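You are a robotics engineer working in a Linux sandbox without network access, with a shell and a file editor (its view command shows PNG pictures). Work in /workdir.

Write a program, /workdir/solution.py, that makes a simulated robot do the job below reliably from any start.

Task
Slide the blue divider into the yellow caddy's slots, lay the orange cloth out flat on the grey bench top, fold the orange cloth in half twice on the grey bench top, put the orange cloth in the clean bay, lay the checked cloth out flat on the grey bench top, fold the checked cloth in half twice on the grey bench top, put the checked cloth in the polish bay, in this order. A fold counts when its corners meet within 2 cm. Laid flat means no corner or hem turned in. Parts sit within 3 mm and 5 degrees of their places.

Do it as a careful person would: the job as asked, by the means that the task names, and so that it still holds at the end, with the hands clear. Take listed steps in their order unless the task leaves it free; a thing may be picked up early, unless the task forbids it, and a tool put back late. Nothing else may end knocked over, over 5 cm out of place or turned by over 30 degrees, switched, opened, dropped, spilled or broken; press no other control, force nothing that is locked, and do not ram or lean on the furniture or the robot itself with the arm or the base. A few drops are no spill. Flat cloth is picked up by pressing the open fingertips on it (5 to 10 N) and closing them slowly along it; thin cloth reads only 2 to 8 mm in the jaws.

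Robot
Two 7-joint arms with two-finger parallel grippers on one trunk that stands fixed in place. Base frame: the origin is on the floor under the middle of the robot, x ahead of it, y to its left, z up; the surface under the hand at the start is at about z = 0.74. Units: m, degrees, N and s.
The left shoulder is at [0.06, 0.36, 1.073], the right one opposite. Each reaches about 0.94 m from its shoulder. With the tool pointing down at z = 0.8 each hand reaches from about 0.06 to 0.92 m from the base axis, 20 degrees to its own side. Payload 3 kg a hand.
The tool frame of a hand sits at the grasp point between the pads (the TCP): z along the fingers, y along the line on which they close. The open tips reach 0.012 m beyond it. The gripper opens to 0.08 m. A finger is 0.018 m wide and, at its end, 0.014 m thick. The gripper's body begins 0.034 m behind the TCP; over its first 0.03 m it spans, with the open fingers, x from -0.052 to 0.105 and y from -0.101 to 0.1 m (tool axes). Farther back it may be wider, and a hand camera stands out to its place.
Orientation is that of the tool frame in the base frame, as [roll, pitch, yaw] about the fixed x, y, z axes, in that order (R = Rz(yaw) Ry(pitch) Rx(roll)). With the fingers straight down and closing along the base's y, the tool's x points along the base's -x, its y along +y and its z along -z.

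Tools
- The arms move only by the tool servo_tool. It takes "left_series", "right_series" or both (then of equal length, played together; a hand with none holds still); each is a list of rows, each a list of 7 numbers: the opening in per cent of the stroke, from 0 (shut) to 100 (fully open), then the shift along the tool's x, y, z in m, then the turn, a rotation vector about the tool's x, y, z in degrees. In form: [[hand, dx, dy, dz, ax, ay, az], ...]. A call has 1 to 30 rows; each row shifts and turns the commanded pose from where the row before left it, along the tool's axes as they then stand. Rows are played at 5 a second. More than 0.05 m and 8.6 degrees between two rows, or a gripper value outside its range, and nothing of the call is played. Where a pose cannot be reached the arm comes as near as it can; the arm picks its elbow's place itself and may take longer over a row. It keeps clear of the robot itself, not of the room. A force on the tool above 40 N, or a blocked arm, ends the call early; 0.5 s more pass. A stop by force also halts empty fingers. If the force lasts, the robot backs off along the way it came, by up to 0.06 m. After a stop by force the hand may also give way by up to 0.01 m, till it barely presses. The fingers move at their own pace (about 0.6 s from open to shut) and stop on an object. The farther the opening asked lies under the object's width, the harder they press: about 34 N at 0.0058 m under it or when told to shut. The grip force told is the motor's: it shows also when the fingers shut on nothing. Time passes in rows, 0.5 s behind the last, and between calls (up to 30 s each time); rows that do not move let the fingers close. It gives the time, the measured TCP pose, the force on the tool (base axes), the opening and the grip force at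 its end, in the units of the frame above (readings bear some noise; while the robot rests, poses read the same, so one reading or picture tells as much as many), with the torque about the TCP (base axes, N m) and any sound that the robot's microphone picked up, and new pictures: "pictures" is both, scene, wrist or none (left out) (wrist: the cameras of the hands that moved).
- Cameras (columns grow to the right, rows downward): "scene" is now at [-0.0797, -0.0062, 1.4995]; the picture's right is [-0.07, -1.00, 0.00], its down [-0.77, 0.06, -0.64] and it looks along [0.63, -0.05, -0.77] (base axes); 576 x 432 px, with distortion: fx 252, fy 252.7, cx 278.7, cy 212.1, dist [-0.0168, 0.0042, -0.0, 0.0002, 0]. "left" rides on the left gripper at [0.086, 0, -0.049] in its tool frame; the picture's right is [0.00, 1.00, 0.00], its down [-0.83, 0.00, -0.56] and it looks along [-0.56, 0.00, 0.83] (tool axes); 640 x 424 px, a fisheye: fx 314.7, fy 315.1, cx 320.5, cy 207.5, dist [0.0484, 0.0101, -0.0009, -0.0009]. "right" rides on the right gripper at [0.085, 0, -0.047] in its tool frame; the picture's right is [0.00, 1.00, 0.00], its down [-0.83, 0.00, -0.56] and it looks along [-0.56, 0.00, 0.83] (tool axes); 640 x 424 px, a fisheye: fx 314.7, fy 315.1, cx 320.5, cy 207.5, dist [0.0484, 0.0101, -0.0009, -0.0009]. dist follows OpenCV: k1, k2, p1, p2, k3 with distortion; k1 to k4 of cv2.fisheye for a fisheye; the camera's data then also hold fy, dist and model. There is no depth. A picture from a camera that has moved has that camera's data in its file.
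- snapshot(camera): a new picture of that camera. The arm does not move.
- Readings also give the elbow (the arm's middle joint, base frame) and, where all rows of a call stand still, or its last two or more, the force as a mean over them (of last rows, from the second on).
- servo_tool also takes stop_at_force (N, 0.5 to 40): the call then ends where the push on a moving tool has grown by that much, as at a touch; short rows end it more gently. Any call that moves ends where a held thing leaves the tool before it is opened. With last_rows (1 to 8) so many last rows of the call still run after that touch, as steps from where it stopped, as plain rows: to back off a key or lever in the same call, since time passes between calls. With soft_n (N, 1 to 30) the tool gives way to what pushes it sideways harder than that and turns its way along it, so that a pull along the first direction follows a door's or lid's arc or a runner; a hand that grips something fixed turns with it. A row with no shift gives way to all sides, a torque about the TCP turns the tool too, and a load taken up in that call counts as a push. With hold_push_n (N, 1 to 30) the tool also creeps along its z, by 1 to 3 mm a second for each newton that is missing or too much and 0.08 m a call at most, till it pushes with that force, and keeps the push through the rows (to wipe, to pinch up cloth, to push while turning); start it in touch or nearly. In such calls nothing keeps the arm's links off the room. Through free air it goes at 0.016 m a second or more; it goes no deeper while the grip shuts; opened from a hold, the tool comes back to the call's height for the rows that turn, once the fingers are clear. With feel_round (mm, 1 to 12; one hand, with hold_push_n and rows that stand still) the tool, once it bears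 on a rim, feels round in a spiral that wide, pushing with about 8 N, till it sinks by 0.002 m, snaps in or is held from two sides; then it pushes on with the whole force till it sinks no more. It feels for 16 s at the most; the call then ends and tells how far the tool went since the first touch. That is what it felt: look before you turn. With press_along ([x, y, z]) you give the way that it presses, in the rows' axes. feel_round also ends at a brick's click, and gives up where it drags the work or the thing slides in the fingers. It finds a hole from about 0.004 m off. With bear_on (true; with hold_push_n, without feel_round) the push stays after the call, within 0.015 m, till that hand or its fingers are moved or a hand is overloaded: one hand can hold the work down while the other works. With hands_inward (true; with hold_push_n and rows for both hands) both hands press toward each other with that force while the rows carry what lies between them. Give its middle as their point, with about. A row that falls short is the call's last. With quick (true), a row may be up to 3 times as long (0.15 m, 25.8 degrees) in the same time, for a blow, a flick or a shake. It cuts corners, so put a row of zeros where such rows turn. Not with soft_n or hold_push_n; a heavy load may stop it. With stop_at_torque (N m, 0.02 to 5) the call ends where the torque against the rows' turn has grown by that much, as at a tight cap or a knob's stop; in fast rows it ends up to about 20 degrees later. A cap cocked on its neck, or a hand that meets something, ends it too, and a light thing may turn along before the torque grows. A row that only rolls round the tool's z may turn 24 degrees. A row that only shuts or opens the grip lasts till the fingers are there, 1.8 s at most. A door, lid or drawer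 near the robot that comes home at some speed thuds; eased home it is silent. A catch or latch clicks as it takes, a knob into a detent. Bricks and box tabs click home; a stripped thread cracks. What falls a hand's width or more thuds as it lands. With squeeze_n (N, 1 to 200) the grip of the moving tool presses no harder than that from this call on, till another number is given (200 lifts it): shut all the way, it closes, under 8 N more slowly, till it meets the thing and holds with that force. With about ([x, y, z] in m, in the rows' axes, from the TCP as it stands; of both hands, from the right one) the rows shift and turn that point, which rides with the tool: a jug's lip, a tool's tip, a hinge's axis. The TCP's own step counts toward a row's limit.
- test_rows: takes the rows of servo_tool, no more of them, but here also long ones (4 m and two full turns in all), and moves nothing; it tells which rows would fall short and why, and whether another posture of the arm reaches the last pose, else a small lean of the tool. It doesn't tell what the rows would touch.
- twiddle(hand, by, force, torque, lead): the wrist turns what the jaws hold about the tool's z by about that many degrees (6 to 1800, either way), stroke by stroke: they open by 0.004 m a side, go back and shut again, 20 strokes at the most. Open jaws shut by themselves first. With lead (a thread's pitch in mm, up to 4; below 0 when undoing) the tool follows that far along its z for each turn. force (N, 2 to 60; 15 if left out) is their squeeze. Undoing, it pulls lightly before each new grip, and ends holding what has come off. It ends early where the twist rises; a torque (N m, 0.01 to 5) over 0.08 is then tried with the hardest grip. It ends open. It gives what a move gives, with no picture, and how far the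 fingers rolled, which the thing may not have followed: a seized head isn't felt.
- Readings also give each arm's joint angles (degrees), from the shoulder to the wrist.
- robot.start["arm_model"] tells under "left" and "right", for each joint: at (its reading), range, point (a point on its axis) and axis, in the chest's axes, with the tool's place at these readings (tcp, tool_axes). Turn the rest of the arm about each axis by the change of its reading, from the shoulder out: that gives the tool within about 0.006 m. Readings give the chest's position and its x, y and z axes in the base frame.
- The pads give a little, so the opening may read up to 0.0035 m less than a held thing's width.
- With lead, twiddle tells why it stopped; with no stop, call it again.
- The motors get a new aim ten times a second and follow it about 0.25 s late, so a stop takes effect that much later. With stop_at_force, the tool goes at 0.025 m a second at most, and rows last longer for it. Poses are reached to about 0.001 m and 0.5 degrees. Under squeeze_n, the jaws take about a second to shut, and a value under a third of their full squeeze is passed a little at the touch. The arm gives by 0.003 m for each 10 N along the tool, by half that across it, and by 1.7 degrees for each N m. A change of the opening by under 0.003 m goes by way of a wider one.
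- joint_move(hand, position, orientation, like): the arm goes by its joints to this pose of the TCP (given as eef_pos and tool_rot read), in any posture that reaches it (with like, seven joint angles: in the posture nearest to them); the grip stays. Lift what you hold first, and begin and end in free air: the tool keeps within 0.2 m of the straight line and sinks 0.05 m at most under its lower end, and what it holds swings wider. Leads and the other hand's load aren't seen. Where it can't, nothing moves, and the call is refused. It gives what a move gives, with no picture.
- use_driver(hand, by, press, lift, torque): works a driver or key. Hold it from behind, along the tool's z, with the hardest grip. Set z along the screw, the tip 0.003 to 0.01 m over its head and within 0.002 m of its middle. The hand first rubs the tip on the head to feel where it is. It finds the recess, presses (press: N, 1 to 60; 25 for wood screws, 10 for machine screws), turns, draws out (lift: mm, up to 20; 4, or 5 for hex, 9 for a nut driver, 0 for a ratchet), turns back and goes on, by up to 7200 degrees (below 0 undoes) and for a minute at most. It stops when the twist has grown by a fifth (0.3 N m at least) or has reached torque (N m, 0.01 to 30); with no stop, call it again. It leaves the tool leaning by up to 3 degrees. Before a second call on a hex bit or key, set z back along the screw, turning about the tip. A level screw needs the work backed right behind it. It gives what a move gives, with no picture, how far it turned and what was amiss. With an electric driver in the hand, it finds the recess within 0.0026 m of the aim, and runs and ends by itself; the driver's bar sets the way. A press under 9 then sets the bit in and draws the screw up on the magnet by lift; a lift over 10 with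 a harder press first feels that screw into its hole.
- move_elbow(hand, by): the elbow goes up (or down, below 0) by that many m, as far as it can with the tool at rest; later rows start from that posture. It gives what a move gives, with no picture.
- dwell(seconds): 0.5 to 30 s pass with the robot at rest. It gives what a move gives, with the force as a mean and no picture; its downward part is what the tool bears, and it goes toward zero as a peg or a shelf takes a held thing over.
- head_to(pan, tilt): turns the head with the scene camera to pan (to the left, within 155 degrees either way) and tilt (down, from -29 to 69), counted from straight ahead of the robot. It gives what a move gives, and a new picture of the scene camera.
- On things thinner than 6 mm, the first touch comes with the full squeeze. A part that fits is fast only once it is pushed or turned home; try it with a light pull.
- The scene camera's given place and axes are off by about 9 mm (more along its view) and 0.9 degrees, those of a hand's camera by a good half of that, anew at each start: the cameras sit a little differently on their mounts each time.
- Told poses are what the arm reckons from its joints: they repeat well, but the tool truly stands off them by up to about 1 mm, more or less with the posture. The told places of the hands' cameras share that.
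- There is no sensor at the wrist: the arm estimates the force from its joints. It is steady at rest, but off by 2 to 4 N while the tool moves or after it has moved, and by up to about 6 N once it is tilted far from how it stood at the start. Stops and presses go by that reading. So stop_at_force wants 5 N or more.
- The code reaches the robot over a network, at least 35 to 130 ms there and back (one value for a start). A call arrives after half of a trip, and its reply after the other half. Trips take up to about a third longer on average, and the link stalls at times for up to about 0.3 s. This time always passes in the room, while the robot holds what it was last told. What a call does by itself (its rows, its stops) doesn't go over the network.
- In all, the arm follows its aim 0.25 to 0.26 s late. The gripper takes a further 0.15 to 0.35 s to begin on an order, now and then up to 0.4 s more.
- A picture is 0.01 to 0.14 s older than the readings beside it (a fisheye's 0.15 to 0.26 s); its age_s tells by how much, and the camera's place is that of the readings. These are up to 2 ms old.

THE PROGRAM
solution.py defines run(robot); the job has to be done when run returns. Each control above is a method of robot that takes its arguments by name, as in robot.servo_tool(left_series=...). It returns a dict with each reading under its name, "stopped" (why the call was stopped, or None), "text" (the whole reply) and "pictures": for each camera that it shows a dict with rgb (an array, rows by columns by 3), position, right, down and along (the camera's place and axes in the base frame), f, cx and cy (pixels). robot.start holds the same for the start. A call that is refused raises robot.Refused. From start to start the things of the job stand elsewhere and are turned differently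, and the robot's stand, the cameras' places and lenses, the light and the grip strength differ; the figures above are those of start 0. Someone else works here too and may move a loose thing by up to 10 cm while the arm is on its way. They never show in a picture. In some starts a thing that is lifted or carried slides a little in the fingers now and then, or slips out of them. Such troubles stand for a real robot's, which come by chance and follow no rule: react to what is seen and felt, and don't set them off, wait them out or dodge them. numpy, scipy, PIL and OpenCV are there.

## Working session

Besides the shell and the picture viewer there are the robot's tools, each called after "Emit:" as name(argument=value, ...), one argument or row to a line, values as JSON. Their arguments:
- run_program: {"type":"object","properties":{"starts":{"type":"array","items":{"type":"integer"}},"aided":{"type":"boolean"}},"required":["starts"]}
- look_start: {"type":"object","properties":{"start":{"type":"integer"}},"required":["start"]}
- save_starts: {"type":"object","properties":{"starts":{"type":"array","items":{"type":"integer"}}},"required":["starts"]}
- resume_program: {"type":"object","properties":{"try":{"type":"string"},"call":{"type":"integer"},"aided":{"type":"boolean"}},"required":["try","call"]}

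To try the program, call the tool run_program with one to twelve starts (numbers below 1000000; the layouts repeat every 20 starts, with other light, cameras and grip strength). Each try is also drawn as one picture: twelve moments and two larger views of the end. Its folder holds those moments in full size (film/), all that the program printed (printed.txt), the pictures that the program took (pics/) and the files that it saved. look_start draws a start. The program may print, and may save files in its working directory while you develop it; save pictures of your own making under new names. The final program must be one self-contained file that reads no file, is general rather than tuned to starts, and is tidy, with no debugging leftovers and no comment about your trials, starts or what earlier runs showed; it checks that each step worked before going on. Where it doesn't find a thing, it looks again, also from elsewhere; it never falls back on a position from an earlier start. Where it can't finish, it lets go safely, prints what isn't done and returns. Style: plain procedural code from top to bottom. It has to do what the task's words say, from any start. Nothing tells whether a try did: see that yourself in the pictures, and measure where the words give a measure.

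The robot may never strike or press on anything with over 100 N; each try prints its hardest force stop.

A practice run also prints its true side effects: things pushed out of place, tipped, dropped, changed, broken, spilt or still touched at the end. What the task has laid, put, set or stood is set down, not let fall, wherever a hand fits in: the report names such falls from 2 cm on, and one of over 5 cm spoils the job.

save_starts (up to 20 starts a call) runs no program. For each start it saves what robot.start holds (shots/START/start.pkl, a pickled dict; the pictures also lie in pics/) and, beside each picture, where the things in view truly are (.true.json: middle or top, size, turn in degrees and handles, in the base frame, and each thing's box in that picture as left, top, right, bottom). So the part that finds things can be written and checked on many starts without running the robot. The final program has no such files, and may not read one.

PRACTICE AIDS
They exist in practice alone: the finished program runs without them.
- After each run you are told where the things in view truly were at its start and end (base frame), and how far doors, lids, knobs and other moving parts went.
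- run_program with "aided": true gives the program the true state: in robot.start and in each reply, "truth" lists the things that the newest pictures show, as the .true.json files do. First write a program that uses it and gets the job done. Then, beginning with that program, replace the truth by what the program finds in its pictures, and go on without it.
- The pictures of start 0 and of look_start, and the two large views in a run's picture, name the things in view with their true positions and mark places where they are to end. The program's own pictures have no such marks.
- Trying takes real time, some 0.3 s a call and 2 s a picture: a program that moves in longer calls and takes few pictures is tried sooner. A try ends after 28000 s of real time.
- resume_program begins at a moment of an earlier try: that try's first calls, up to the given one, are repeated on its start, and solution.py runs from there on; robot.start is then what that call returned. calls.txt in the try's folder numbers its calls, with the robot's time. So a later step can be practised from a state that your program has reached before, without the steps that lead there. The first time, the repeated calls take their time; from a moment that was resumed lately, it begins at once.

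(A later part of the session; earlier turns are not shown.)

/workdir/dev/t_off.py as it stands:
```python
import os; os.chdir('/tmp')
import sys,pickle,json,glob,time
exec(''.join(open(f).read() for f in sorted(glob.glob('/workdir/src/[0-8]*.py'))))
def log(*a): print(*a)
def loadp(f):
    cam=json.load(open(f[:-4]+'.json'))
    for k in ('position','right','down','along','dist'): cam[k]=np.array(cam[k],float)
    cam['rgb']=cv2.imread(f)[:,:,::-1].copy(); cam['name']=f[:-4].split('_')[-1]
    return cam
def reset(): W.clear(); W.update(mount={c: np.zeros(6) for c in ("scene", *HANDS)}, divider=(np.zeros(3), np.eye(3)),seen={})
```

```bash
cd /workdir; cat src/20_vision.py src/30_divider.py src/90_run.py; cat dev/aid.py; cat dev/x13.py; cat dev/x11.py; wc dev/res.py; cat dev/sr.sh
```

```text
# ---------------------------------------------------------------- seeing

def photo(camera):
    return W["robot"].snapshot(camera=camera)["pictures"][camera] | {"name": camera}


def placed(picture, mount=None):
    """The camera's place and axes, corrected for how it sits on its mount (mm, degrees)."""
    mount = W["mount"][picture["name"]] if mount is None else mount
    axes = np.stack([picture["right"], picture["down"], picture["along"]], 1)
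    return picture["position"] + axes @ mount[:3] / 1000, axes @ Rotation.from_rotvec(mount[3:], degrees=True).as_matrix()


def bend(picture, angle):
    """How far from the picture's middle, in focal lengths, a ray at this angle to the axis shows."""
    k = picture["dist"]
    if picture["model"] == "fisheye":
        return angle * np.polyval([k[3], k[2], k[1], k[0], 1], angle ** 2)
    slope = np.tan(np.minimum(angle, 1.1))
    return slope * np.polyval([k[4], k[1], k[0], 1], slope ** 2)


def project(picture, points):
    eye, axes = placed(picture)
    d = (points - eye) @ axes
    across = np.linalg.norm(d[..., :2], axis=-1) + 1e-9
    flat = d[..., :2] * (bend(picture, np.arctan2(across, d[..., 2])) / across)[..., None]
    return flat * [picture["f"], picture["fy"]] + [picture["cx"], picture["cy"]]


def sights(picture, pixels):
    """Unit rays through these pixels, in the camera's axes."""
    flat = (pixels - [picture["cx"], picture["cy"]]) / [picture["f"], picture["fy"]]
    radius = np.linalg.norm(flat, axis=-1) + 1e-9
    angles = np.linspace(0, 1.5, 1500)
    angle = np.interp(radius, bend(picture, angles), angles)
    return np.column_stack([flat * (np.sin(angle) / radius)[:, None], np.cos(angle)])


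def on_level(picture, rays, z):
    eye, axes = placed(picture)
    d = rays @ axes.T
    return eye[:2] + d[:, :2] * ((z - eye[2]) / np.minimum(d[:, 2], -1e-3))[:, None]


def balanced(rgb):
    """The colours as floats, scaled so that the prevailing grey is 1 in each of them."""
    some = rgb[::4, ::4].reshape(-1, 3).astype(np.float32)
    total = some.sum(1, keepdims=True)
    grey = some[(np.abs(some / total.clip(1) - 1 / 3).max(1) < 0.12) & (total[:, 0] > 90)]
    return cv2.GaussianBlur(rgb / (np.median(grey, axis=0) if len(grey) else np.float32(100)), (0, 0), 0.7)


def blobs(mask, least):
    """The connected parts of a mask with at least so many pixels, the largest first."""
    count, labels, stats, _ = cv2.connectedComponentsWithStats(mask.astype(np.uint8))
    areas = stats[:, cv2.CC_STAT_AREA]
    return [labels == i for i in sorted(range(1, count), key=lambda i: -areas[i]) if areas[i] >= least]


def rim_of(mask):
    rims, _ = cv2.findContours(mask.astype(np.uint8), cv2.RETR_EXTERNAL, cv2.CHAIN_APPROX_NONE)
    return max(rims, key=len)[:, 0]


def filled(mask):
    return cv2.fillPoly(np.zeros(mask.shape, np.uint8), [rim_of(mask)], 1) > 0


def grown(mask, by):
    return cv2.dilate(mask.astype(np.uint8), cv2.getStructuringElement(cv2.MORPH_ELLIPSE, (2 * by + 1,) * 2)) > 0


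def sample(image, pixels):
    pixels = pixels.astype(np.float32)
    return cv2.remap(np.ascontiguousarray(image, np.float32), pixels[..., 0], pixels[..., 1], cv2.INTER_LINEAR)


def edge_sights(picture, mask, tone, count):
    """Rays along the mask's rim, through the places where the tone changes most steeply."""
    rim = rim_of(mask).astype(float)
    along = np.roll(rim, -3, 0) - np.roll(rim, 3, 0)
    out = along[:, ::-1] * [-1, 1] / np.linalg.norm(along, axis=1, keepdims=True).clip(1e-6)
    inside = np.flatnonzero(((rim > 4) & (rim < np.array(mask.shape[::-1]) - 5)).all(1))
    pick = inside[::max(1, len(inside) // count)]
    if len(pick) < 10:
        return np.zeros((0, 3))
    offsets = np.arange(-3, 3.01, 0.25)
    across = sample(tone, rim[pick, None] + offsets[:, None] * out[pick, None])
    fall = (np.diff(across, axis=1) * (across[:, -1:] - across[:, :1])).sum(2)
    fall = (fall - 0.4 * fall.max(1, keepdims=True)).clip(0) + 1e-9
    return sights(picture, rim[pick] + (fall @ (offsets[1:] - 0.125) / fall.sum(1))[:, None] * out[pick])


def middle_of(picture, mask, z):
    return on_level(picture, sights(picture, np.column_stack([columns, rows])[::5]), z).mean(0)


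def top_view(picture, x_range, y_range, z, cell):
    """The picture laid on a level plane: rows run along x, columns along y. Also where it shows that plane."""
    x, y = np.meshgrid(np.arange(*x_range, cell), np.arange(*y_range, cell), indexing="ij")
    pixels = project(picture, np.stack([x, y, np.full_like(x, z)], -1))
    clear = np.zeros(picture["rgb"].shape[:2], np.float32)
    clear[3:-3, 3:-3] = 1
    if picture["model"] == "fisheye":
        # The hand's own open fingers and palm.
        for side in (-1, 1):
            finger = np.array([[70, 70], [185, 70], [280, 160], [330, 160], [330, 260], [70, 260]]) * [side, 1]
            cv2.fillPoly(clear, [(finger + [picture["cx"], picture["cy"]]).astype(np.int32)], 0)
        clear[int(picture["cy"]) + 150:] = 0
    return sample(picture["rgb"], pixels), sample(clear, pixels) > 0.99


# ---------------------------------------------------------------- the caddy and the divider in pictures

def caddy_marks(picture):
    """The caddy's outline and its labels, as (picture, part, rays)."""
    tone = balanced(picture["rgb"])
    value = (tone[..., 0] + tone[..., 1]) / 2 - tone[..., 2]
    yellow = (value > 0.45 * (tone.mean(2) + 0.05)) & (tone[..., 1] > 0.6 * tone[..., 0])
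    parts = blobs(yellow, 600)
    if not parts:
        return []
    marks = []
    for part in parts[:2]:
        if part.sum() > 0.3 * parts[0].sum():
            whole = filled(part)
            marks.append((picture, "caddy", edge_sights(picture, whole, tone - tone.mean(2, keepdims=True), 160)))
            labels = blobs(whole & ~yellow & (tone[..., 2] > 0.8) & (tone[..., 0] > 0.8), 200)
            for label in labels[:2]:
                if label.sum() > 0.2 * labels[0].sum():
                    marks.append((picture, "label", edge_sights(picture, filled(label), tone, 80)))
    return [mark for mark in marks if len(mark[2])]


def divider_marks(picture, near, within):
    """The outline of the blue thing that shows within so many metres of a point."""
    tone = balanced(picture["rgb"])
    blueness = (tone[..., 2] - tone[..., :2].max(2)) / (tone.mean(2) + 0.1)
    for part in blobs(blueness > 0.17, 150):
        middle = middle_of(picture, part, near[2])
        placed_well = within == np.inf or (np.linalg.norm(middle - near[:2]) < within and middle[0] > W["front"])
        if placed_well and np.percentile(blueness[part], 90) > 0.35:
            rays = edge_sights(picture, filled(part), tone - tone.mean(2, keepdims=True), 400)
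            return [(picture, "divider", rays)] if len(rays) else []
    return []


def box(middle, axes, size):
    signs = np.array([[a, b, c] for a in (-1, 1) for b in (-1, 1) for c in (-1, 1)])
    return middle + (signs * size / 2) @ axes.T


def caddy_shell():
    """Points that span the caddy's outside, about the middle of its foot: its corners and its foot are rounded."""
    return np.array([[*((CADDY[:2] / 2 - 0.009 + (0.009 - inset) * toward(angle)) * [a, b]), z]
                     for z, inset in ((0, 0.004), (0.023, 0), (CADDY[2], 0)) for angle in (0, 45, 90) for a in (-1, 1) for b in (-1, 1)])


def misfit(eye, rays, corners):
    """The angle by which each ray passes outside the convex body with these corners."""
    d = corners - eye
    d /= np.linalg.norm(d, axis=1, keepdims=True)
    ahead = unit(d.mean(0))
    side = np.cross(ahead, [0.6, 0.8, 0.0])
    flat = np.column_stack([d @ side, d @ np.cross(ahead, side)]) / (d @ ahead).clip(0.02)[:, None]
    ring = d[cv2.convexHull(flat.astype(np.float32), returnPoints=False)[:, 0]]
    normals = np.cross(ring, np.roll(ring, -1, 0))
    normals /= (np.linalg.norm(normals, axis=1) + 1e-12)[:, None] * np.where(normals @ ahead > 0, -1, 1)[:, None]
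    return (rays @ normals.T).max(1)


def fit(marks, mounts=(0,) * 12, caddy=(0,) * 3, divider=(0,) * 6):
    """Fits the hand cameras' mounts, the caddy and the divider to the marks and gives the median misfit in pixels.

    The other arguments tell how far each number is likely to be off (mm, degrees); 0 holds it fixed.
    """
    slack = np.array([*mounts, *caddy, *divider], float)
    free, shell = slack > 0, caddy_shell()

    def state(values):
        x = np.zeros(len(slack))
        x[free] = values
        middle, axes = W["divider"]
        return {"mount": W["mount"] | {"left": W["mount"]["left"] + x[:6], "right": W["mount"]["right"] + x[6:12]},
                "caddy": W["caddy"] + x[12:15] / [1000, 1000, 1],
                "divider": (middle + axes @ x[15:18] / 1000, axes @ Rotation.from_rotvec(x[18:], degrees=True).as_matrix())}

    def errors(values):
        s = state(values)
        middle, axes = np.array([*s["caddy"][:2], FLOOR]), spin(s["caddy"][2])
        bodies = {"caddy": [middle + [0, 0, BENCH - FLOOR] + shell @ axes.T],
                  "label": [box(middle + end * BAY * axes[:, 0], axes, LABEL) for end in (-1, 1)],
                  "divider": [box(*s["divider"], DIVIDER)]}
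        out = []
        for picture, part, rays in marks:
            eye, turn = placed(picture, s["mount"][picture["name"]])
            out.append(picture["f"] * np.min([misfit(eye, rays @ turn.T, body) for body in bodies[part]], axis=0))
        return np.concatenate(out)

    def softened(values, scale):
        e = errors(values)
        return np.concatenate([np.sign(e) * scale * np.sqrt(np.log1p((e / scale) ** 2)), 2 * values / slack[free]])

    values = np.zeros(free.sum())
    for scale in (10.0, 2.5, 0.7):
        values = least_squares(softened, values, args=(scale,), max_nfev=15, xtol=1e-4, ftol=1e-4).x
    error = np.median(np.abs(errors(values)))
    W.update(state(values))
    return error


def guess_caddy(marks):
    """Takes the caddy's place roughly from its outline in one picture."""
    points = np.vstack([on_level(picture, rays, BENCH + 0.04) for picture, part, rays in marks if part == "caddy"])
    middle, (a, b), angle = cv2.minAreaRect(points.astype(np.float32))
    W["caddy"] = np.array([*middle, wrap(angle if a > b else angle + 90, 0, 180)])


def in_caddy(along, across=0.0):
    """A point given in the caddy's own axes."""
    return W["caddy"][:2] + spin(W["caddy"][2])[:2, :2] @ [along, across]


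def word_shape(ink):
    """The inked part of an image at a standard size, fit for correlating."""
    x, y, w, h = cv2.boundingRect((ink > 0.5 * ink.max()).astype(np.uint8))
    shape = cv2.GaussianBlur(cv2.resize(ink[y:y + max(h, 1), x:x + max(w, 1)], (100, 20), interpolation=cv2.INTER_AREA), (0, 0), 1.5)
    return unit(shape - shape.mean() + 1e-9)


def read_labels(pictures):
    """Which end of the caddy each bay is at, from the words on their labels."""
    words = {bay: word_shape(cv2.putText(np.zeros((100, 400), np.uint8), bay.upper(), (20, 75), cv2.FONT_HERSHEY_SIMPLEX, 2.5, 255, 8).astype(np.float32))
             for bay in ("clean", "polish")}
    vote = 0.0
    for picture in pictures:
        for end in (-1, 1):
            a, b = np.meshgrid(np.linspace(0.017, -0.017, 68), np.linspace(0.056, -0.056, 224), indexing="ij")
            spots = W["caddy"][:2] + np.stack([a + end * BAY, b], -1) @ spin(W["caddy"][2])[:2, :2].T
            grey = sample(picture["rgb"].mean(2), project(picture, np.dstack([spots, np.full_like(a, FLOOR)])))
            seen = word_shape((np.percentile(grey, 75) - grey).clip(0))
            like = {bay: max((word * seen).sum(), (word * seen[::-1, ::-1]).sum()) for bay, word in words.items()}
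            vote += end * (like["clean"] - like["polish"])
    log("labels", round(vote, 2))  #DEV
    W["bay"] = {"clean": np.copysign(BAY, vote), "polish": -np.copysign(BAY, vote)}


def find_bench_edges(picture):
    """The bench's front edge and its right edge, behind which a wall stands."""
    x, y = W["caddy"][:2]
    cell = 0.002
    view, clear = top_view(picture, (x - 0.36, x + 0.25), (y - 1.0, y - 0.13), BENCH, cell)
    shade = np.log(cv2.GaussianBlur(view, (0, 0), 1.0) + 5)
    step = np.where(clear[6:] & clear[:-6], (shade[6:] - shade[:-6]).mean(2), 0)
    front = np.argmax(np.percentile(step[:170, -200:], 30, axis=1)) + 3
    step = np.where(clear[:, 6:] & clear[:, :-6], np.linalg.norm(shade[:, 6:] - shade[:, :-6], axis=2), 0)
    side = np.argmax(np.percentile(step[front + 5:front + 200, :-130], 30, axis=0)) + 3
    W["front"], W["wall"] = x - 0.36 + front * cell, y - 1.0 + side * cell


def survey():
    """Finds the caddy and the bench's edges, and learns from them how the hand cameras sit."""
    marks = caddy_marks(W["robot"].start["pictures"]["scene"] | {"name": "scene"})
    for pan, tilt in ((15, 50), (45, 45), (-30, 45)):
        if not marks:
            W["now"] = W["robot"].head_to(pan=pan, tilt=tilt)
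            marks = caddy_marks(photo("scene"))
    if not marks:
        return False
    guess_caddy(marks)
    fit(marks, caddy=(50, 50, 20))
    x, y = W["caddy"][:2]
    tour = [(lens_at(x, y + 0.08, 1.22, 0), lens_at(x - 0.05, y - 0.40, 1.27, 0)),
            (lens_at(x - 0.13, y + 0.10, 1.08, -60, -10), lens_at(x - 0.05, y - 0.36, 1.12, 60, -5)),
            (lens_at(x + 0.08, y + 0.02, 1.03, -90), lens_at(x + 0.05, y - 0.42, 1.00, 100, 10)),
            (lens_at(x - 0.01, y + 0.01, 1.13, -170), None)]
    pictures = []
    for left, right in tour:
        travel({"left": left, "right": resting("right") if right is None else right}, rest=2)
        pictures += [photo(hand) for hand in (HANDS if right is not None else ["left"])]
    marks = [mark for picture in pictures for mark in caddy_marks(picture)]
    if not marks:
        return False
    error = fit(marks, mounts=(6, 6, 6, 0.6, 0.6, 0.6) * 2, caddy=(50, 50, 20))
    find_bench_edges(pictures[1])
    read_labels(pictures[::2])
    log("survey", round(error, 2), np.round(W["caddy"], 4), "true", truth("yellow wiper caddy")["centre"], "front %.3f wall %.3f" % (W["front"], W["wall"]), W["bay"], np.round(W["mount"]["left"], 1), np.round(W["mount"]["right"], 1))  #DEV
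    return error < 1.5


# ---------------------------------------------------------------- the divider
# W["divider"] is its middle and its axes (along, across, up). It is held off its middle,
# so that the left camera sees its near end and the caddy's rim in one picture.

def divider_heading():
    return bearing(W["divider"][1][:, 0])


def find_divider():
    """Looks for the divider from above with the left hand. True if it is found standing upright."""
    x, y = W["caddy"][:2]
    upright = BENCH + 0.006 + DIVIDER[2] / 2
    W["opening"]["left"] = STROKE
    for dx, dy in ((0, 0.06), (0, 0.30), (0.12, 0.15), (0, -0.15)):
        travel({"left": lens_at(x + dx, y + dy, 1.18, 0), "right": resting("right")}, rest=2)
        picture = photo("left")
        marks = divider_marks(picture, np.array([x + dx, y + dy, upright]), 0.45)
        if marks:
            middle, (a, b), angle = cv2.minAreaRect(on_level(picture, marks[0][2], upright).astype(np.float32))
            W["divider"] = (np.array([*middle, upright]), spin(wrap(angle if a > b else angle + 90, -20, 180)))
            error = fit(marks, divider=(30, 30, 1, 1, 1, 20))
            log("divider found", round(error, 2), np.round(W["divider"][0], 4), round(divider_heading(), 1), truth("blue divider"))  #DEV
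            if error < 1.0:
                return True
    return False


def take_divider():
    """Grips the upright divider by its top edge and lifts it a little."""
    for _ in range(4):
        middle, heading = W["divider"][0], divider_heading()
        travel({"left": np.array([*(middle[:2] - OFF_MIDDLE * toward(heading)), middle[2] + 0.07, heading, 0, 0])}, rest=2)
        marks = divider_marks(photo("left"), middle, 0.15)
        if not marks:
            return False
        error = fit(marks, divider=(30, 30, 1, 1, 1, 20))
        log("divider near", round(error, 2), np.round(W["divider"][0], 4), round(divider_heading(), 1), truth("blue divider"))  #DEV
        if error > 2:
            return False
        if np.linalg.norm(W["divider"][0] - middle) < 0.012:
            break
    middle, heading = W["divider"][0], divider_heading()
    hold = np.array([*(middle[:2] - OFF_MIDDLE * toward(heading)), middle[2] + 0.013, heading, 0, 0])
    W["opening"]["left"] = 0.04
    move({"left": raised(hold, 0.04)})
    if move({"left": hold}, step=0.005, stop_at_force=10):
        grip(["left"], 0.0, squeeze_n=200)
        W["held"] = in_hand()
        if 0.001 < width("left") < 0.008 and move({"left": raised(hold, 0.035)}, step=0.012, rest=1):
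            return True
    grip(["left"], 0.04)
    return False


def in_hand():
    hand = pose("left")
    return tool_axes(hand).T @ (W["divider"][0] - hand[:3]), tool_axes(hand).T @ W["divider"][1]


def measure_held(over_caddy):
    """Looks how the divider sits in the fingers, and where the caddy is under it. False if it is gone."""
    if width("left") < 0.001:
        return False
    hand, picture = pose("left"), photo("left")
    W["divider"] = (hand[:3] + tool_axes(hand) @ W["held"][0], tool_axes(hand) @ W["held"][1])
    marks = divider_marks(picture, W["divider"][0], np.inf)
    if not marks:
        return False
    error = fit(marks, mounts=(1, 0, 0, 0, 0.2, 0.2) + (0,) * 6, divider=(20, 0.2, 20, 0.2, 20, 0.2))
    around = caddy_marks(picture) if over_caddy else []
    if around:
        fit(around, caddy=(50, 50, 20))
        error = fit(marks + around, mounts=(1, 1, 1, 0.15, 0.15, 0.15) + (0,) * 6, caddy=(5, 5, 2), divider=(5, 0.2, 5, 0.2, 3, 0.2))
    W["held"] = in_hand()
    log("held", round(error, 2), "caddy", np.round(W["caddy"], 4), "div", np.round(W["divider"][0], 4), np.round(W["held"][0], 4), np.round(holding([0, 0], 0)[3:], 1), truth("blue divider"))  #DEV
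    return True


def holding(xy, height, heading=None):
    """The hand's pose that has the divider level over this place, its lower edge this high over the caddy's rim."""
    axes = spin(W["caddy"][2] - 90 if heading is None else heading) @ W["held"][1].T
    heading, pitch, roll = Rotation.from_matrix(axes * [-1, 1, -1]).as_euler("ZYX", degrees=True)
    middle = np.array([*xy, BENCH + CADDY[2] + height + DIVIDER[2] / 2])
    return np.array([*(middle - axes @ W["held"][0]), heading, -pitch, roll])


def insert_divider():
    """Carries the divider over the caddy and lowers it into the slots."""
    seat = FLOOR - BENCH - CADDY[2]
    if not measure_held(False):
        return False
    move({"left": holding(W["divider"][0][:2], 0.04, divider_heading())}, step=0.02, rest=1)
    if not measure_held(False):
        return False
    move({"left": holding(in_caddy(0), 0.04)}, step=0.03, rest=1)
    for nudge in ((0, 0), (0, 0), (1, 0), (-1, 0), (0, 1.5), (0, -1.5), (2, 0), (-2, 0)):
        for height in (0.015, 0.005, 0.005):
            if not measure_held(True):
                return False
            goal = in_caddy(nudge[0] / 1000, nudge[1] / 1000)
            move({"left": holding(goal, height)}, step=0.012, rest=1)
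        say("aimed %s" % np.round(holding(goal, 0.005)[:4] - pose("left")[:4], 4), ["left"])  #DEV
        if move({"left": holding(goal, -0.012)}, step=0.002, stop_at_force=6) and measure_held(False):
            entered = W["divider"][0][2] < BENCH + CADDY[2] + DIVIDER[2] / 2 - 0.008 and W["divider"][1][2, 2] > np.cos(np.radians(2.5))
            if entered:
                move({"left": holding(goal, seat - 0.004)}, step=0.004, stop_at_force=10)
                say("pushed", ["left"])  #DEV
                if pose("left")[2] < holding(goal, seat + 0.005)[2]:
                    grip(["left"], 0.04)
                    move({"left": raised(pose("left"), 0.06)})
                    return True
        say("blocked", ["left"])  #DEV
        move({"left": np.array([*pose("left")[:2], holding(goal, 0.025)[2], *pose("left")[3:]])}, step=0.015, rest=1)
    return False


def divider_seated():
    """Looks whether the divider stands in its slots, all the way down."""
    x, y = W["caddy"][:2]
    W["opening"]["left"] = STROKE
    travel({"left": lens_at(x - 0.13, y + 0.02, 1.05, 0, -12), "right": resting("right")}, rest=2)
    picture = photo("left")
    fit(caddy_marks(picture), caddy=(50, 50, 20))
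    seat = np.array([*W["caddy"][:2], FLOOR + DIVIDER[2] / 2])
    marks = divider_marks(picture, seat, 0.06)
    if not marks:
        return False
    W["divider"] = (seat, spin(W["caddy"][2] - 90))
    error = fit(marks, divider=(2, 1, 10, 1, 10, 1))
    tilt = np.degrees(np.arccos(min(1.0, W["divider"][1][2, 2])))
    log("seated", round(error, 2), np.round(W["divider"][0] - seat, 4), round(tilt, 1), truth("blue divider"))  #DEV
    return error < 1.5 and np.linalg.norm(W["divider"][0] - seat) < 0.004 and tilt < 3


def fit_divider():
    for _ in range(4):
        if find_divider() and take_divider() and insert_divider() and divider_seated():
            return True
        if W["opening"]["left"] == 0 and width("left") > 0.001:
            return False
    return False


# ---------------------------------------------------------------- the job

V = {}


def run(robot):
    robot = Spy(robot)  #DEV
    W.update(robot=robot, now=robot.start, opening=dict.fromkeys(HANDS, STROKE), seen={},
             mount={camera: np.zeros(6) for camera in ("scene", *HANDS)}, divider=(np.zeros(3), np.eye(3)))
    i = start_no()
    V.update(push=7, rounds=6, close=i % 4, taut=i % 2, short=0.012, lean=(0, 20)[i // 6 % 2])
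    V["opening"], V["inset"] = [(0.03, 0.015), (0.03, 0.028), (0.022, 0.012)][i % 3]
    log(V)
    survey()
    log("divider done", fit_divider())
    clear_away("checked")
    for name, bay in (("orange", "clean"),):
        W["name"] = name
        flat = lay_flat(name)
        if flat:
            folded = fold_twice(name, *flat)
            if folded:
                stow(name, bay, *folded)
    say("end")

import time
STARTS={0: [0.543, 0.2934, 0.9866], 1: [0.4734, 0.2556, 1.0824], 2: [0.5218, 0.212, 1.0417], 3: [0.5691, 0.2068, 1.0203], 4: [0.5251, 0.1282, 0.9927], 5: [0.6208, 0.2337, 1.0762], 6: [0.5815, 0.1917, 0.9908], 7: [0.5793, 0.2485, 0.992], 8: [0.5557, 0.1659, 1.095], 9: [0.6393, 0.2428, 1.0041], 10: [0.4792, 0.0734, 0.9965], 11: [0.6127, 0.2671, 1.0768], 12: [0.5164, 0.1738, 1.0063], 13: [0.5843, 0.2169, 1.0846], 14: [0.6298, 0.282, 1.0693], 15: [0.5476, 0.2002, 1.0675], 16: [0.5257, 0.1527, 0.9993], 17: [0.534, 0.1495, 1.0515], 18: [0.5488, 0.2823, 1.0899], 19: [0.6439, 0.2283, 1.0689]}
LOG=open("log.txt","w")
T0=time.time()
def log(*a):
    print(*a,file=LOG,flush=True)
def start_no():
    p=np.array(W["robot"].start["left_eef_pos"])
    return min(STARTS,key=lambda i:np.linalg.norm(p-STARTS[i]))
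TR={}
def note(r):
    if r and r.get("truth"):
        for o in r["truth"]: TR[o["name"]]=o
def truth(name):
    t=TR.get(name)
    if name=="blue divider" and t: return (t["centre"],t["yaw"],t["tilt"])
    if name=="yellow wiper caddy" and not t: return {"centre":None}
    return t
class Spy:
    def __init__(s,r):
        s.r=r; s.start=r.start; s.Refused=r.Refused; s.n=0; note(r.start)
    def __getattr__(s,k):
        f=getattr(s.r,k)
        def g(**kw):
            out=f(**kw); s.n+=1; note(out)
            if out.get("stopped") and "as much as was asked" not in out["stopped"]: log("   STOP call",s.n,out["stopped"][:150])
            return out
        return g

def say(tag="",hands=("left","right")):
    n = W["now"]
    log(tag, "#%d t=%.0f(%.0f)" % (W["robot"].n,n["clock"],time.time()-T0), *["| %s %s F%s w%.1f" % (h[0].upper(), np.round(n[h + "_eef_pos"],4).tolist(), n[h + "_wrist_force"], 1000*n[h + "_grip_width"]) for h in hands], "elb %.2f" % (n["right_elbow"][1]-W.get("wall",0)), np.round(n["right_joint angles"]).astype(int).tolist())
def cl(name,tag=""):
    if tag=="hang" and TR: photo("scene")
    t = truth(name+" cloth")
    if not t: return
    c=np.array(t["own_corners"])
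    log("   ",tag, name[:3], np.round(c*1000).astype(int).tolist(), "open",t["lies_open"], "top",t["top_z"],"sides",np.round(1000*np.linalg.norm(c-np.roll(c,-1,0),axis=1)).astype(int).tolist())
    return c
SHOT=[0]
def snapshot_log(name,outline):
    import pickle
    SHOT[0]+=1
    say("look%02d"%SHOT[0],[])
    cl(name,"seen")
    x0,y0=W["front"]-0.03,W["wall"]
    v,_=top_view(W["picture"],(x0,x0+0.56),(y0,y0+0.72),BENCH+0.003,0.0015)
    v=np.clip(balanced(v)*130,0,255).astype(np.uint8)[:,:,::-1].copy()
    px=lambda p:(int((p[1]-y0)/0.0015),int((p[0]-x0)/0.0015))
    if outline is not None:
        for p in outline[::3]: cv2.circle(v,px(p),0,(255,255,0),-1)
    t=truth(name+" cloth")
    if t:
        for p in t["own_corners"]: cv2.circle(v,px(p),3,(0,255,255),1)
    cv2.imwrite("top%02d.png"%SHOT[0],v[::-1,::-1])
    pickle.dump(dict(name=name,outline=outline,truth=t,call=W["robot"].n,W={k:W[k] for k in ("front","wall","caddy","mount","picture")}),open("top%02d.pkl"%SHOT[0],"wb"))
def tr(name=None):
    return np.array(truth((name or W["name"])+" cloth")["own_corners"])
def off_true(points):
    if not truth(W["name"]+" cloth"): return None
    return np.round(1000*np.linalg.norm(tr()[None,:,:2]-np.array(points)[:,None],axis=2).min(1))
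def pairs(name):
    if not truth(name+" cloth"): return None
    t=tr(name); return np.round(np.sort([np.linalg.norm(p-q) for k,p in enumerate(t) for q in t[:k]])*1000)
V = dict(pics=False, stride=0.005)
def pick(**k):
    c={a:RND.choice(b) for a,b in k.items()}; V.update(c); log("VARIANT",c)
def run(robot):
    name=resume(robot); W["opening"].update(left=STROKE,right=STROKE)
    pick(hand=['left'],from_hem=[0.05],deep2=[0.032],press2=[0.0022],tilt2=[0],bias2=[-0.003],low2=[0.014],wide=[0.06],deep=[0.04],off=[0.006],roll=[3.0],press3=[0.003],aside=[0.015],low=[0.016])
    corners=folded(name,np.array([0.137,0.274]))
    corners=fold_second(name,corners)
    if corners is not None: stow(name,"clean",corners)
V = dict(pics=False, rounds=14, flat=0.012, edge=0.012, fingers=1.25, fingers2=1.25, bias1=0.003)
def pick(**k):
    c={a:RND.choice(b) for a,b in k.items()}; V.update(c); log("VARIANT",c)
def late(): return W["now"]["clock"]>V["until"]
def vary(share):
    if share>0.72: pick(edge=[0.004,0.02],fingers2=[0,1.25])
    else: pick(fingers=[0,1.25])
def run(robot):
    robot=Spy(robot)
    W.update(robot=robot, now=robot.start, opening=dict.fromkeys(HANDS, STROKE), seen={}, chance=np.random.default_rng(1),
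             mount={camera: np.zeros(6) for camera in ("scene", *HANDS)}, divider=(np.zeros(3), np.eye(3)))
    survey()
    W["name"]="checked"; clear_away("checked")
    for name,bay,until in (("orange","clean",290),):
        W["name"]=name; V.update(until=until)
        corners=lay_flat(name)
        V.update(pics=True)
        pick(bias2=[0.006],hems=[0,0.018],op2=[0.06,0.07],tilt=[35,45],pz=[0.002],deep=[0.025],aside=[0.0,0.025],across=[0.04],low=[0.016,0.03])
        if corners is not None: corners=fold_first(name,corners)
        if corners is not None: corners=fold_second(name,corners)
        if corners is not None: stow(name,bay,corners)
    say("end")
   9  103 1707 dev/res.py
#!/bin/bash
# short log of resumed tries
for f in "$@"; do echo "== $f"; grep -vE "^(look|touch|out|laid|   straighten|RESUMED)" runs/$f/log.txt | sed -e 's/ elb .*//' -e 's/#[0-9]* t=[0-9]*([0-9]*)//' -e 's/ sides \[.*//' -e 's/  */ /g' -e "s/'//g" | cut -c1-${N:-170}; done
```

```bash
cd /workdir; ls runs | tr '\n' ' '; echo; cat dev/res.py | cut -c1-600; cat dev/t_fold.py; cat dev/t_zoom.py; which gcc g++ cc clang; nproc; python3 -c "import mujoco" ; python3 -c "import numba"
```

```text
002_start0 003_start0 004_start0 004_start10 004_start15 004_start17 005_start0 005_start1 005_start10 005_start11 005_start2 005_start3 005_start4 005_start5 005_start6 005_start7 005_start8 005_start9 006_start0 006_start1 006_start10 006_start11 006_start2 006_start3 006_start4 006_start5 006_start6 006_start7 006_start8 006_start9 007_start0 007_start1 007_start10 007_start11 007_start2 007_start3 007_start4 007_start5 007_start6 007_start7 007_start8 007_start9 008_start10 009_start0 009_start1 009_start10 009_start11 009_start2 009_start3 009_start4 009_start5 009_start6 009_start7 009_start8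 009_start9 010_start0 011_start8 012_start0 012_start1 012_start10 012_start11 012_start2 012_start3 012_start4 012_start5 012_start6 012_start7 012_start8 012_start9 013_start0 014_start0 015_start0 
RES={236.8: {'name': 'orange', 'front': 0.245432334628511, 'wall': -0.5441576026775741, 'caddy': [0.475432334628511, 0.24984239732242597, 0.04736947284740736], 'mount': {'scene': [0.0, 0.0, 0.0, 0.0, 0.0, 0.0], 'left': [4.908906679163551, 0.9532983411616561, 0.12868445534532838, 0.2447409518470108, 0.2912672980613318, -0.3508342725309276], 'right': [-1.5034703379299998, 1.564337541948439, -15.677265785523186, 0.4643062319525192, 0.07024509788678188, 0.04986553459371597]}, 'seen': [0.396432334628511, -0.12515760267757403], 'tag': '012:0:13'}, 361.4: {'name': 'orange', 'front': 0.343332376192763

import random,os
RND=random.Random(os.urandom(8))
def resume(robot):
    robot=Spy(robot); r=RES[min(RES,key=lambda t:abs(t-robot.start["clock"]))]
    W.update(robot=robot, now=robot.start, opening={h:float(np.clip(robot.start[h+"_grip_width"],0,STROKE)) for h in HANDS}, seen={r["name"]:np.array(r["seen"])}, chance=np.random.default_rng(RND.randrange(10**6)),
             mount={c:np.array(m) for c,m in r["mount"].items()}, divider=(np.zeros(3), np.eye(3)),front=r["front"],wall=r["wall"],caddy=np.array(r["caddy"]),name=r["name"],bay=dict(clean=BAY,polish=-BAY))
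    log("RESUMED",r["tag"]); return r["name"]
import sys,re,glob,ast
import numpy as np
def cs(l): return np.array(ast.literal_eval(re.search(r'\[\[.*?\]\]',l).group(0)),float)
for f in sorted(glob.glob('runs/%s_start*/log.txt'%sys.argv[1])):
    L=open(f).read().split('\n')
    k=[i for i,l in enumerate(L) if l.startswith("VARIANT {'bias")]
    if not k or not any(l.startswith('FOLDED') for l in L): continue
    k=k[0]
    b=cs([l for l in L[:k] if l.startswith('    seen')][-1])
    m=b.mean(0); order=[np.argmax((b-m)@d) for d in ([1,1,0],[-1,1,0],[1,-1,0],[-1,-1,0])]
    print('==',f[5:-8],L[k][8:70]); print('  flat    ',b[order].astype(int).tolist(),'(FL NL FR NR)')
    for l in L[k:]:
        if l.startswith('end at'): break
        if re.match(r'    (gathered|hang|seen)',l): print('  %-8s'%l.split()[0],cs(l)[order].astype(int).tolist())
        elif re.match('(pinch|laid)',l): print('  ',l.split()[0],re.findall(r'[LR] \[.*?\]',l),re.findall(r' w([\d.]+)',l))
exec(open('/workdir/dev/t_off.py').read())
out=[]
for a in sys.argv[1:]:
    r,s,k=a.split(':')
    D=pickle.load(open('/workdir/runs/%03d_start%s/top%02d.pkl'%(int(r),s,int(k)),'rb')); reset(); W.update(D['W'])
    c=(D['outline'].min(0)+D['outline'].max(0))/2; h=float(os.environ.get('H',0.17)); cell=2*h/float(os.environ.get('W',480))
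    v,_=top_view(W['picture'],(c[0]-h,c[0]+h-cell/2),(c[1]-h,c[1]+h-cell/2),BENCH+0.003,cell)
    v=np.clip(v/np.percentile(v,95)*230,0,255).astype(np.uint8)[:,:,::-1].copy()
    for p in D['truth']['own_corners']: cv2.circle(v,(int((p[1]-c[1]+h)/cell),int((p[0]-c[0]+h)/cell)),4,(0,255,255),1)
    v=v[::-1,::-1].copy(); cv2.putText(v,a,(4,14),0,0.45,(255,255,255),1); out.append(v)
C=int(os.environ.get('C',4))
while len(out)%C: out.append(out[0]*0)
cv2.imwrite('/workdir/view/m.png',np.vstack([np.hstack(out[i:i+C]) for i in range(0,len(out),C)]))
2which: no gcc in (/usr/local/sbin:/usr/local/bin:/usr/sbin:/usr/bin:/sbin:/bin)
which: no g++ in (/usr/local/sbin:/usr/local/bin:/usr/sbin:/usr/bin:/sbin:/bin)
which: no cc in (/usr/local/sbin:/usr/local/bin:/usr/sbin:/usr/bin:/sbin:/bin)
which: no clang in (/usr/local/sbin:/usr/local/bin:/usr/sbin:/usr/bin:/sbin:/bin)
Traceback (most recent call last):
  File "<string>", line 1, in <module>
    import numba
ModuleNotFoundError: No module named 'numba'
```

```bash
cd /workdir; sed -n '/^def fold_second/,$p' dev/old3_40_cloth.py; for f in runs/012_start*; do echo $f; grep -E "FOLDED|STOWED|VARIANT.*bias2" $f/log.txt | cut -c1-170; done
```

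```text
def fold_second(name, corners):
    """Lifts the halved cloth across its middle and lays it down, its open end by the bench's edge. Gives its corners."""
    side, way = CLOTH[name], unit(corners[0] - corners[1])
    middle = corners.mean(0) - V["bias2"] * way + V["hems"] * unit(corners[3] - corners[0])
    if not pinch({"left": (middle, bearing(way) - 90, 0.0)}, V["op2"]):
        return None
    photo("left"); cl(name, "gathered")  #DEV
    y = W["caddy"][1] - 0.27
    if not hoist(["left"], side / 2):
        set_down(["left"])
    elif draw_in({"left": (np.zeros(2), -90.0, 0.0)}, y, side / 2, W["front"] + 0.155 - V["op2"] / 2):
        W["seen"][name] = np.array([W["front"] + 0.08, y])
        return folded(name, np.full(2, side / 2))
    return None


def clasp(xy, heading):
    """Draws the cloth's end past the bench's edge with one fingertip, then closes the other on it from below."""
    tilt = V["tilt"]

    def tip_at(x, height, opening):
        p = np.array([x, xy[1], BENCH + height, heading, 0, tilt])
        p[:3] -= tool_axes(p) @ [0, opening / 2, TIP]
        return p

    W["opening"]["left"], edge = STROKE, W["front"] - 0.001
    fine = travel({"left": [tip_at(xy[0], 0.08, STROKE), tip_at(xy[0], 0.02, STROKE)], "right": resting("right")})
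    say("over", ["left"])  #DEV
    fine = fine and move({"left": [tip_at(xy[0], 0.008, STROKE), *[tip_at(xy[0], V["pz"], STROKE)] * 2, tip_at(edge, V["pz"], STROKE)]}, step=0.006, rest=1)
    say("drawn", ["left"]); photo("left"); cl(W["name"], "drawn")  #DEV
    if fine:
        openings = np.linspace(STROKE, 0, 17)
        play({"left": [tip_at(edge, 0.005 + 0.004 * (opening < 0.03), max(opening, 0.004)) for opening in [*openings, 0, 0]]}, [*openings, 0, 0], squeeze_n=200)
        say("clasped", ["left"]); photo("left"); cl(W["name"], "clasped")  #DEV
    return fine and held(["left"])


def stow(name, bay, corners):
    """Takes the folded cloth by its open end and lays it into its bay."""
    along, length = W["bay"][bay], CLOTH[name] / 2 - V["deep"]
    near = W["outline"][W["outline"][:, 0] < corners[2:, 0].mean() + 0.03]
    y = corners[2:, 1].mean() + V["aside"]
    x = near[np.abs(near[:, 1] - y) < 0.02, 0].min()
    log("end at", round(x - W["front"], 3))  #DEV
    if x > W["front"] + 0.03 or not clasp(np.array([x + V["deep"], y]), -90.0):
        return False
    heading, sense = W["caddy"][2] - 180 * (along > 0), 1 if along > 0 else -1
    along += sense * V["aside"]
    fine = move({"left": [raised(pose("left"), 0.05), above(pose("left")[:2] + [0.1, 0], length + 0.07, -90)]}, step=0.03)
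    fine = fine and move({"left": above(in_caddy(along, -0.09), length + 0.07, heading)}, rest=2)
    say("over bay", ["left"]); cl(name, "hang")  #DEV
    course = [(-0.075, length + 0.015), (-0.02, 0.72 * length), (0.02, 0.42 * length), (V["across"], V["low"])]
    move({"left": [above(in_caddy(along, across), height, heading) for across, height in course]}, step=0.015)
    say("in bay", ["left"]); photo("left"); cl(name, "down")  #DEV
    grip(["left"], 0.03)
    move({"left": raised(pose("left"), 0.10)}, step=0.02)
    W["opening"]["left"] = STROKE
    travel({"left": lens_at(*in_caddy(along), 1.08, -90)}, rest=2)
    photo("left"); cl(name, "stowed"); log("STOWED", pairs(name))  #DEV
    return True
runs/012_start0
VARIANT {'bias2': 0.006, 'hems': 0, 'op2': 0.06, 'tilt': 35, 'pz': 0.002, 'deep': 0.025, 'aside': 0.025, 'across': 0.04, 'low': 0.03}
FOLDED [0.14 0.27] corners [2. 3. 5. 4.] sides 3 rect [0.138 0.278] PAIRS [  4.   5. 273. 274. 276. 277.]
FOLDED [0.14 0.14] corners [ 5. 22.  2.  8.] sides 16 rect [0.161 0.167] PAIRS [ 36. 130. 144. 157. 158. 195.]
runs/012_start1
VARIANT {'bias2': 0.006, 'hems': 0.018, 'op2': 0.06, 'tilt': 45, 'pz': 0.002, 'deep': 0.025, 'aside': 0.025, 'across': 0.04, 'low': 0.016}
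FOLDED [0.14 0.27] corners [1. 1. 6. 7.] sides 4 rect [0.278 0.14 ] PAIRS [  9.  28. 268. 270. 277. 279.]
FOLDED [0.14 0.14] corners [9. 4. 4. 8.] sides 5 rect [0.145 0.146] PAIRS [ 7. 14. 18. 27. 31. 36.]
runs/012_start10
VARIANT {'bias2': 0.006, 'hems': 0.018, 'op2': 0.07, 'tilt': 45, 'pz': 0.002, 'deep': 0.025, 'aside': 0.025, 'across': 0.04, 'low': 0.016}
FOLDED [0.14 0.27] corners [ 2. 18.  5. 17.] sides 14 rect [0.136 0.278] PAIRS [  8.  33. 244. 252. 274. 283.]
FOLDED [0.14 0.14] corners [ 2.  3.  1. 14.] sides 14 rect [0.137 0.164] PAIRS [13. 14. 20. 22. 29. 37.]
runs/012_start11
VARIANT {'bias2': 0.006, 'hems': 0, 'op2': 0.07, 'tilt': 35, 'pz': 0.002, 'deep': 0.025, 'aside': 0.0, 'across': 0.04, 'low': 0.016}
FOLDED [0.14 0.27] corners [1. 6. 4. 5.] sides 3 rect [0.139 0.276] PAIRS [ 13.  19. 273. 273. 275. 276.]
FOLDED [0.14 0.14] corners [6. 6. 8. 3.] sides 8 rect [0.155 0.138] PAIRS [ 8. 12. 17. 20. 21. 23.]
STOWED [ 33.  53.  79. 195. 219. 250.]
runs/012_start2
VARIANT {'bias2': 0.006, 'hems': 0, 'op2': 0.07, 'tilt': 45, 'pz': 0.002, 'deep': 0.025, 'aside': 0.0, 'across': 0.04, 'low': 0.03}
FOLDED [0.14 0.27] corners [2. 1. 4. 7.] sides 3 rect [0.28  0.139] PAIRS [ 14.  16. 267. 272. 274. 279.]
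FOLDED [0.14 0.14] corners [ 6.  4.  8. 11.] sides 8 rect [0.137 0.153] PAIRS [13. 19. 21. 28. 31. 42.]
runs/012_start3
VARIANT {'bias2': 0.006, 'hems': 0, 'op2': 0.07, 'tilt': 35, 'pz': 0.002, 'deep': 0.025, 'aside': 0.025, 'across': 0.04, 'low': 0.03}
FOLDED [0.14 0.27] corners [15.  3.  5. 13.] sides 15 rect [0.268 0.137] PAIRS [ 10.  19. 244. 254. 262. 272.]
FOLDED [0.14 0.14] corners [ 2.  7. 12.  9.] sides 9 rect [0.156 0.146] PAIRS [17. 17. 22. 27. 38. 48.]
STOWED [ 43.  65.  93. 155. 197. 235.]
runs/012_start4
VARIANT {'bias2': 0.006, 'hems': 0, 'op2': 0.06, 'tilt': 45, 'pz': 0.002, 'deep': 0.025, 'aside': 0.0, 'across': 0.04, 'low': 0.03}
FOLDED [0.14 0.27] corners [17.  3.  6.  6.] sides 15 rect [0.134 0.28 ] PAIRS [  4.   8. 269. 272. 276. 279.]
FOLDED [0.14 0.14] corners [10.  3.  6. 20.] sides 42 rect [0.183 0.173] PAIRS [ 43. 121. 127. 135. 159. 162.]
runs/012_start5
VARIANT {'bias2': 0.006, 'hems': 0.018, 'op2': 0.06, 'tilt': 45, 'pz': 0.002, 'deep': 0.025, 'aside': 0.0, 'across': 0.04, 'low': 0.03}
runs/012_start6
VARIANT {'bias2': 0.006, 'hems': 0, 'op2': 0.07, 'tilt': 45, 'pz': 0.002, 'deep': 0.025, 'aside': 0.0, 'across': 0.04, 'low': 0.03}
runs/012_start7
VARIANT {'bias2': 0.006, 'hems': 0, 'op2': 0.07, 'tilt': 35, 'pz': 0.002, 'deep': 0.025, 'aside': 0.025, 'across': 0.04, 'low': 0.03}
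FOLDED [0.14 0.27] corners [2. 5. 5. 8.] sides 10 rect [0.28  0.146] PAIRS [  6.  33. 269. 274. 276. 280.]
FOLDED [0.14 0.14] corners [13.  7.  5. 11.] sides 11 rect [0.151 0.151] PAIRS [11. 15. 24. 32. 34. 39.]
runs/012_start8
VARIANT {'bias2': 0.006, 'hems': 0, 'op2': 0.07, 'tilt': 45, 'pz': 0.002, 'deep': 0.025, 'aside': 0.0, 'across': 0.04, 'low': 0.016}
runs/012_start9
VARIANT {'bias2': 0.006, 'hems': 0.018, 'op2': 0.07, 'tilt': 45, 'pz': 0.002, 'deep': 0.025, 'aside': 0.0, 'across': 0.04, 'low': 0.016}
```

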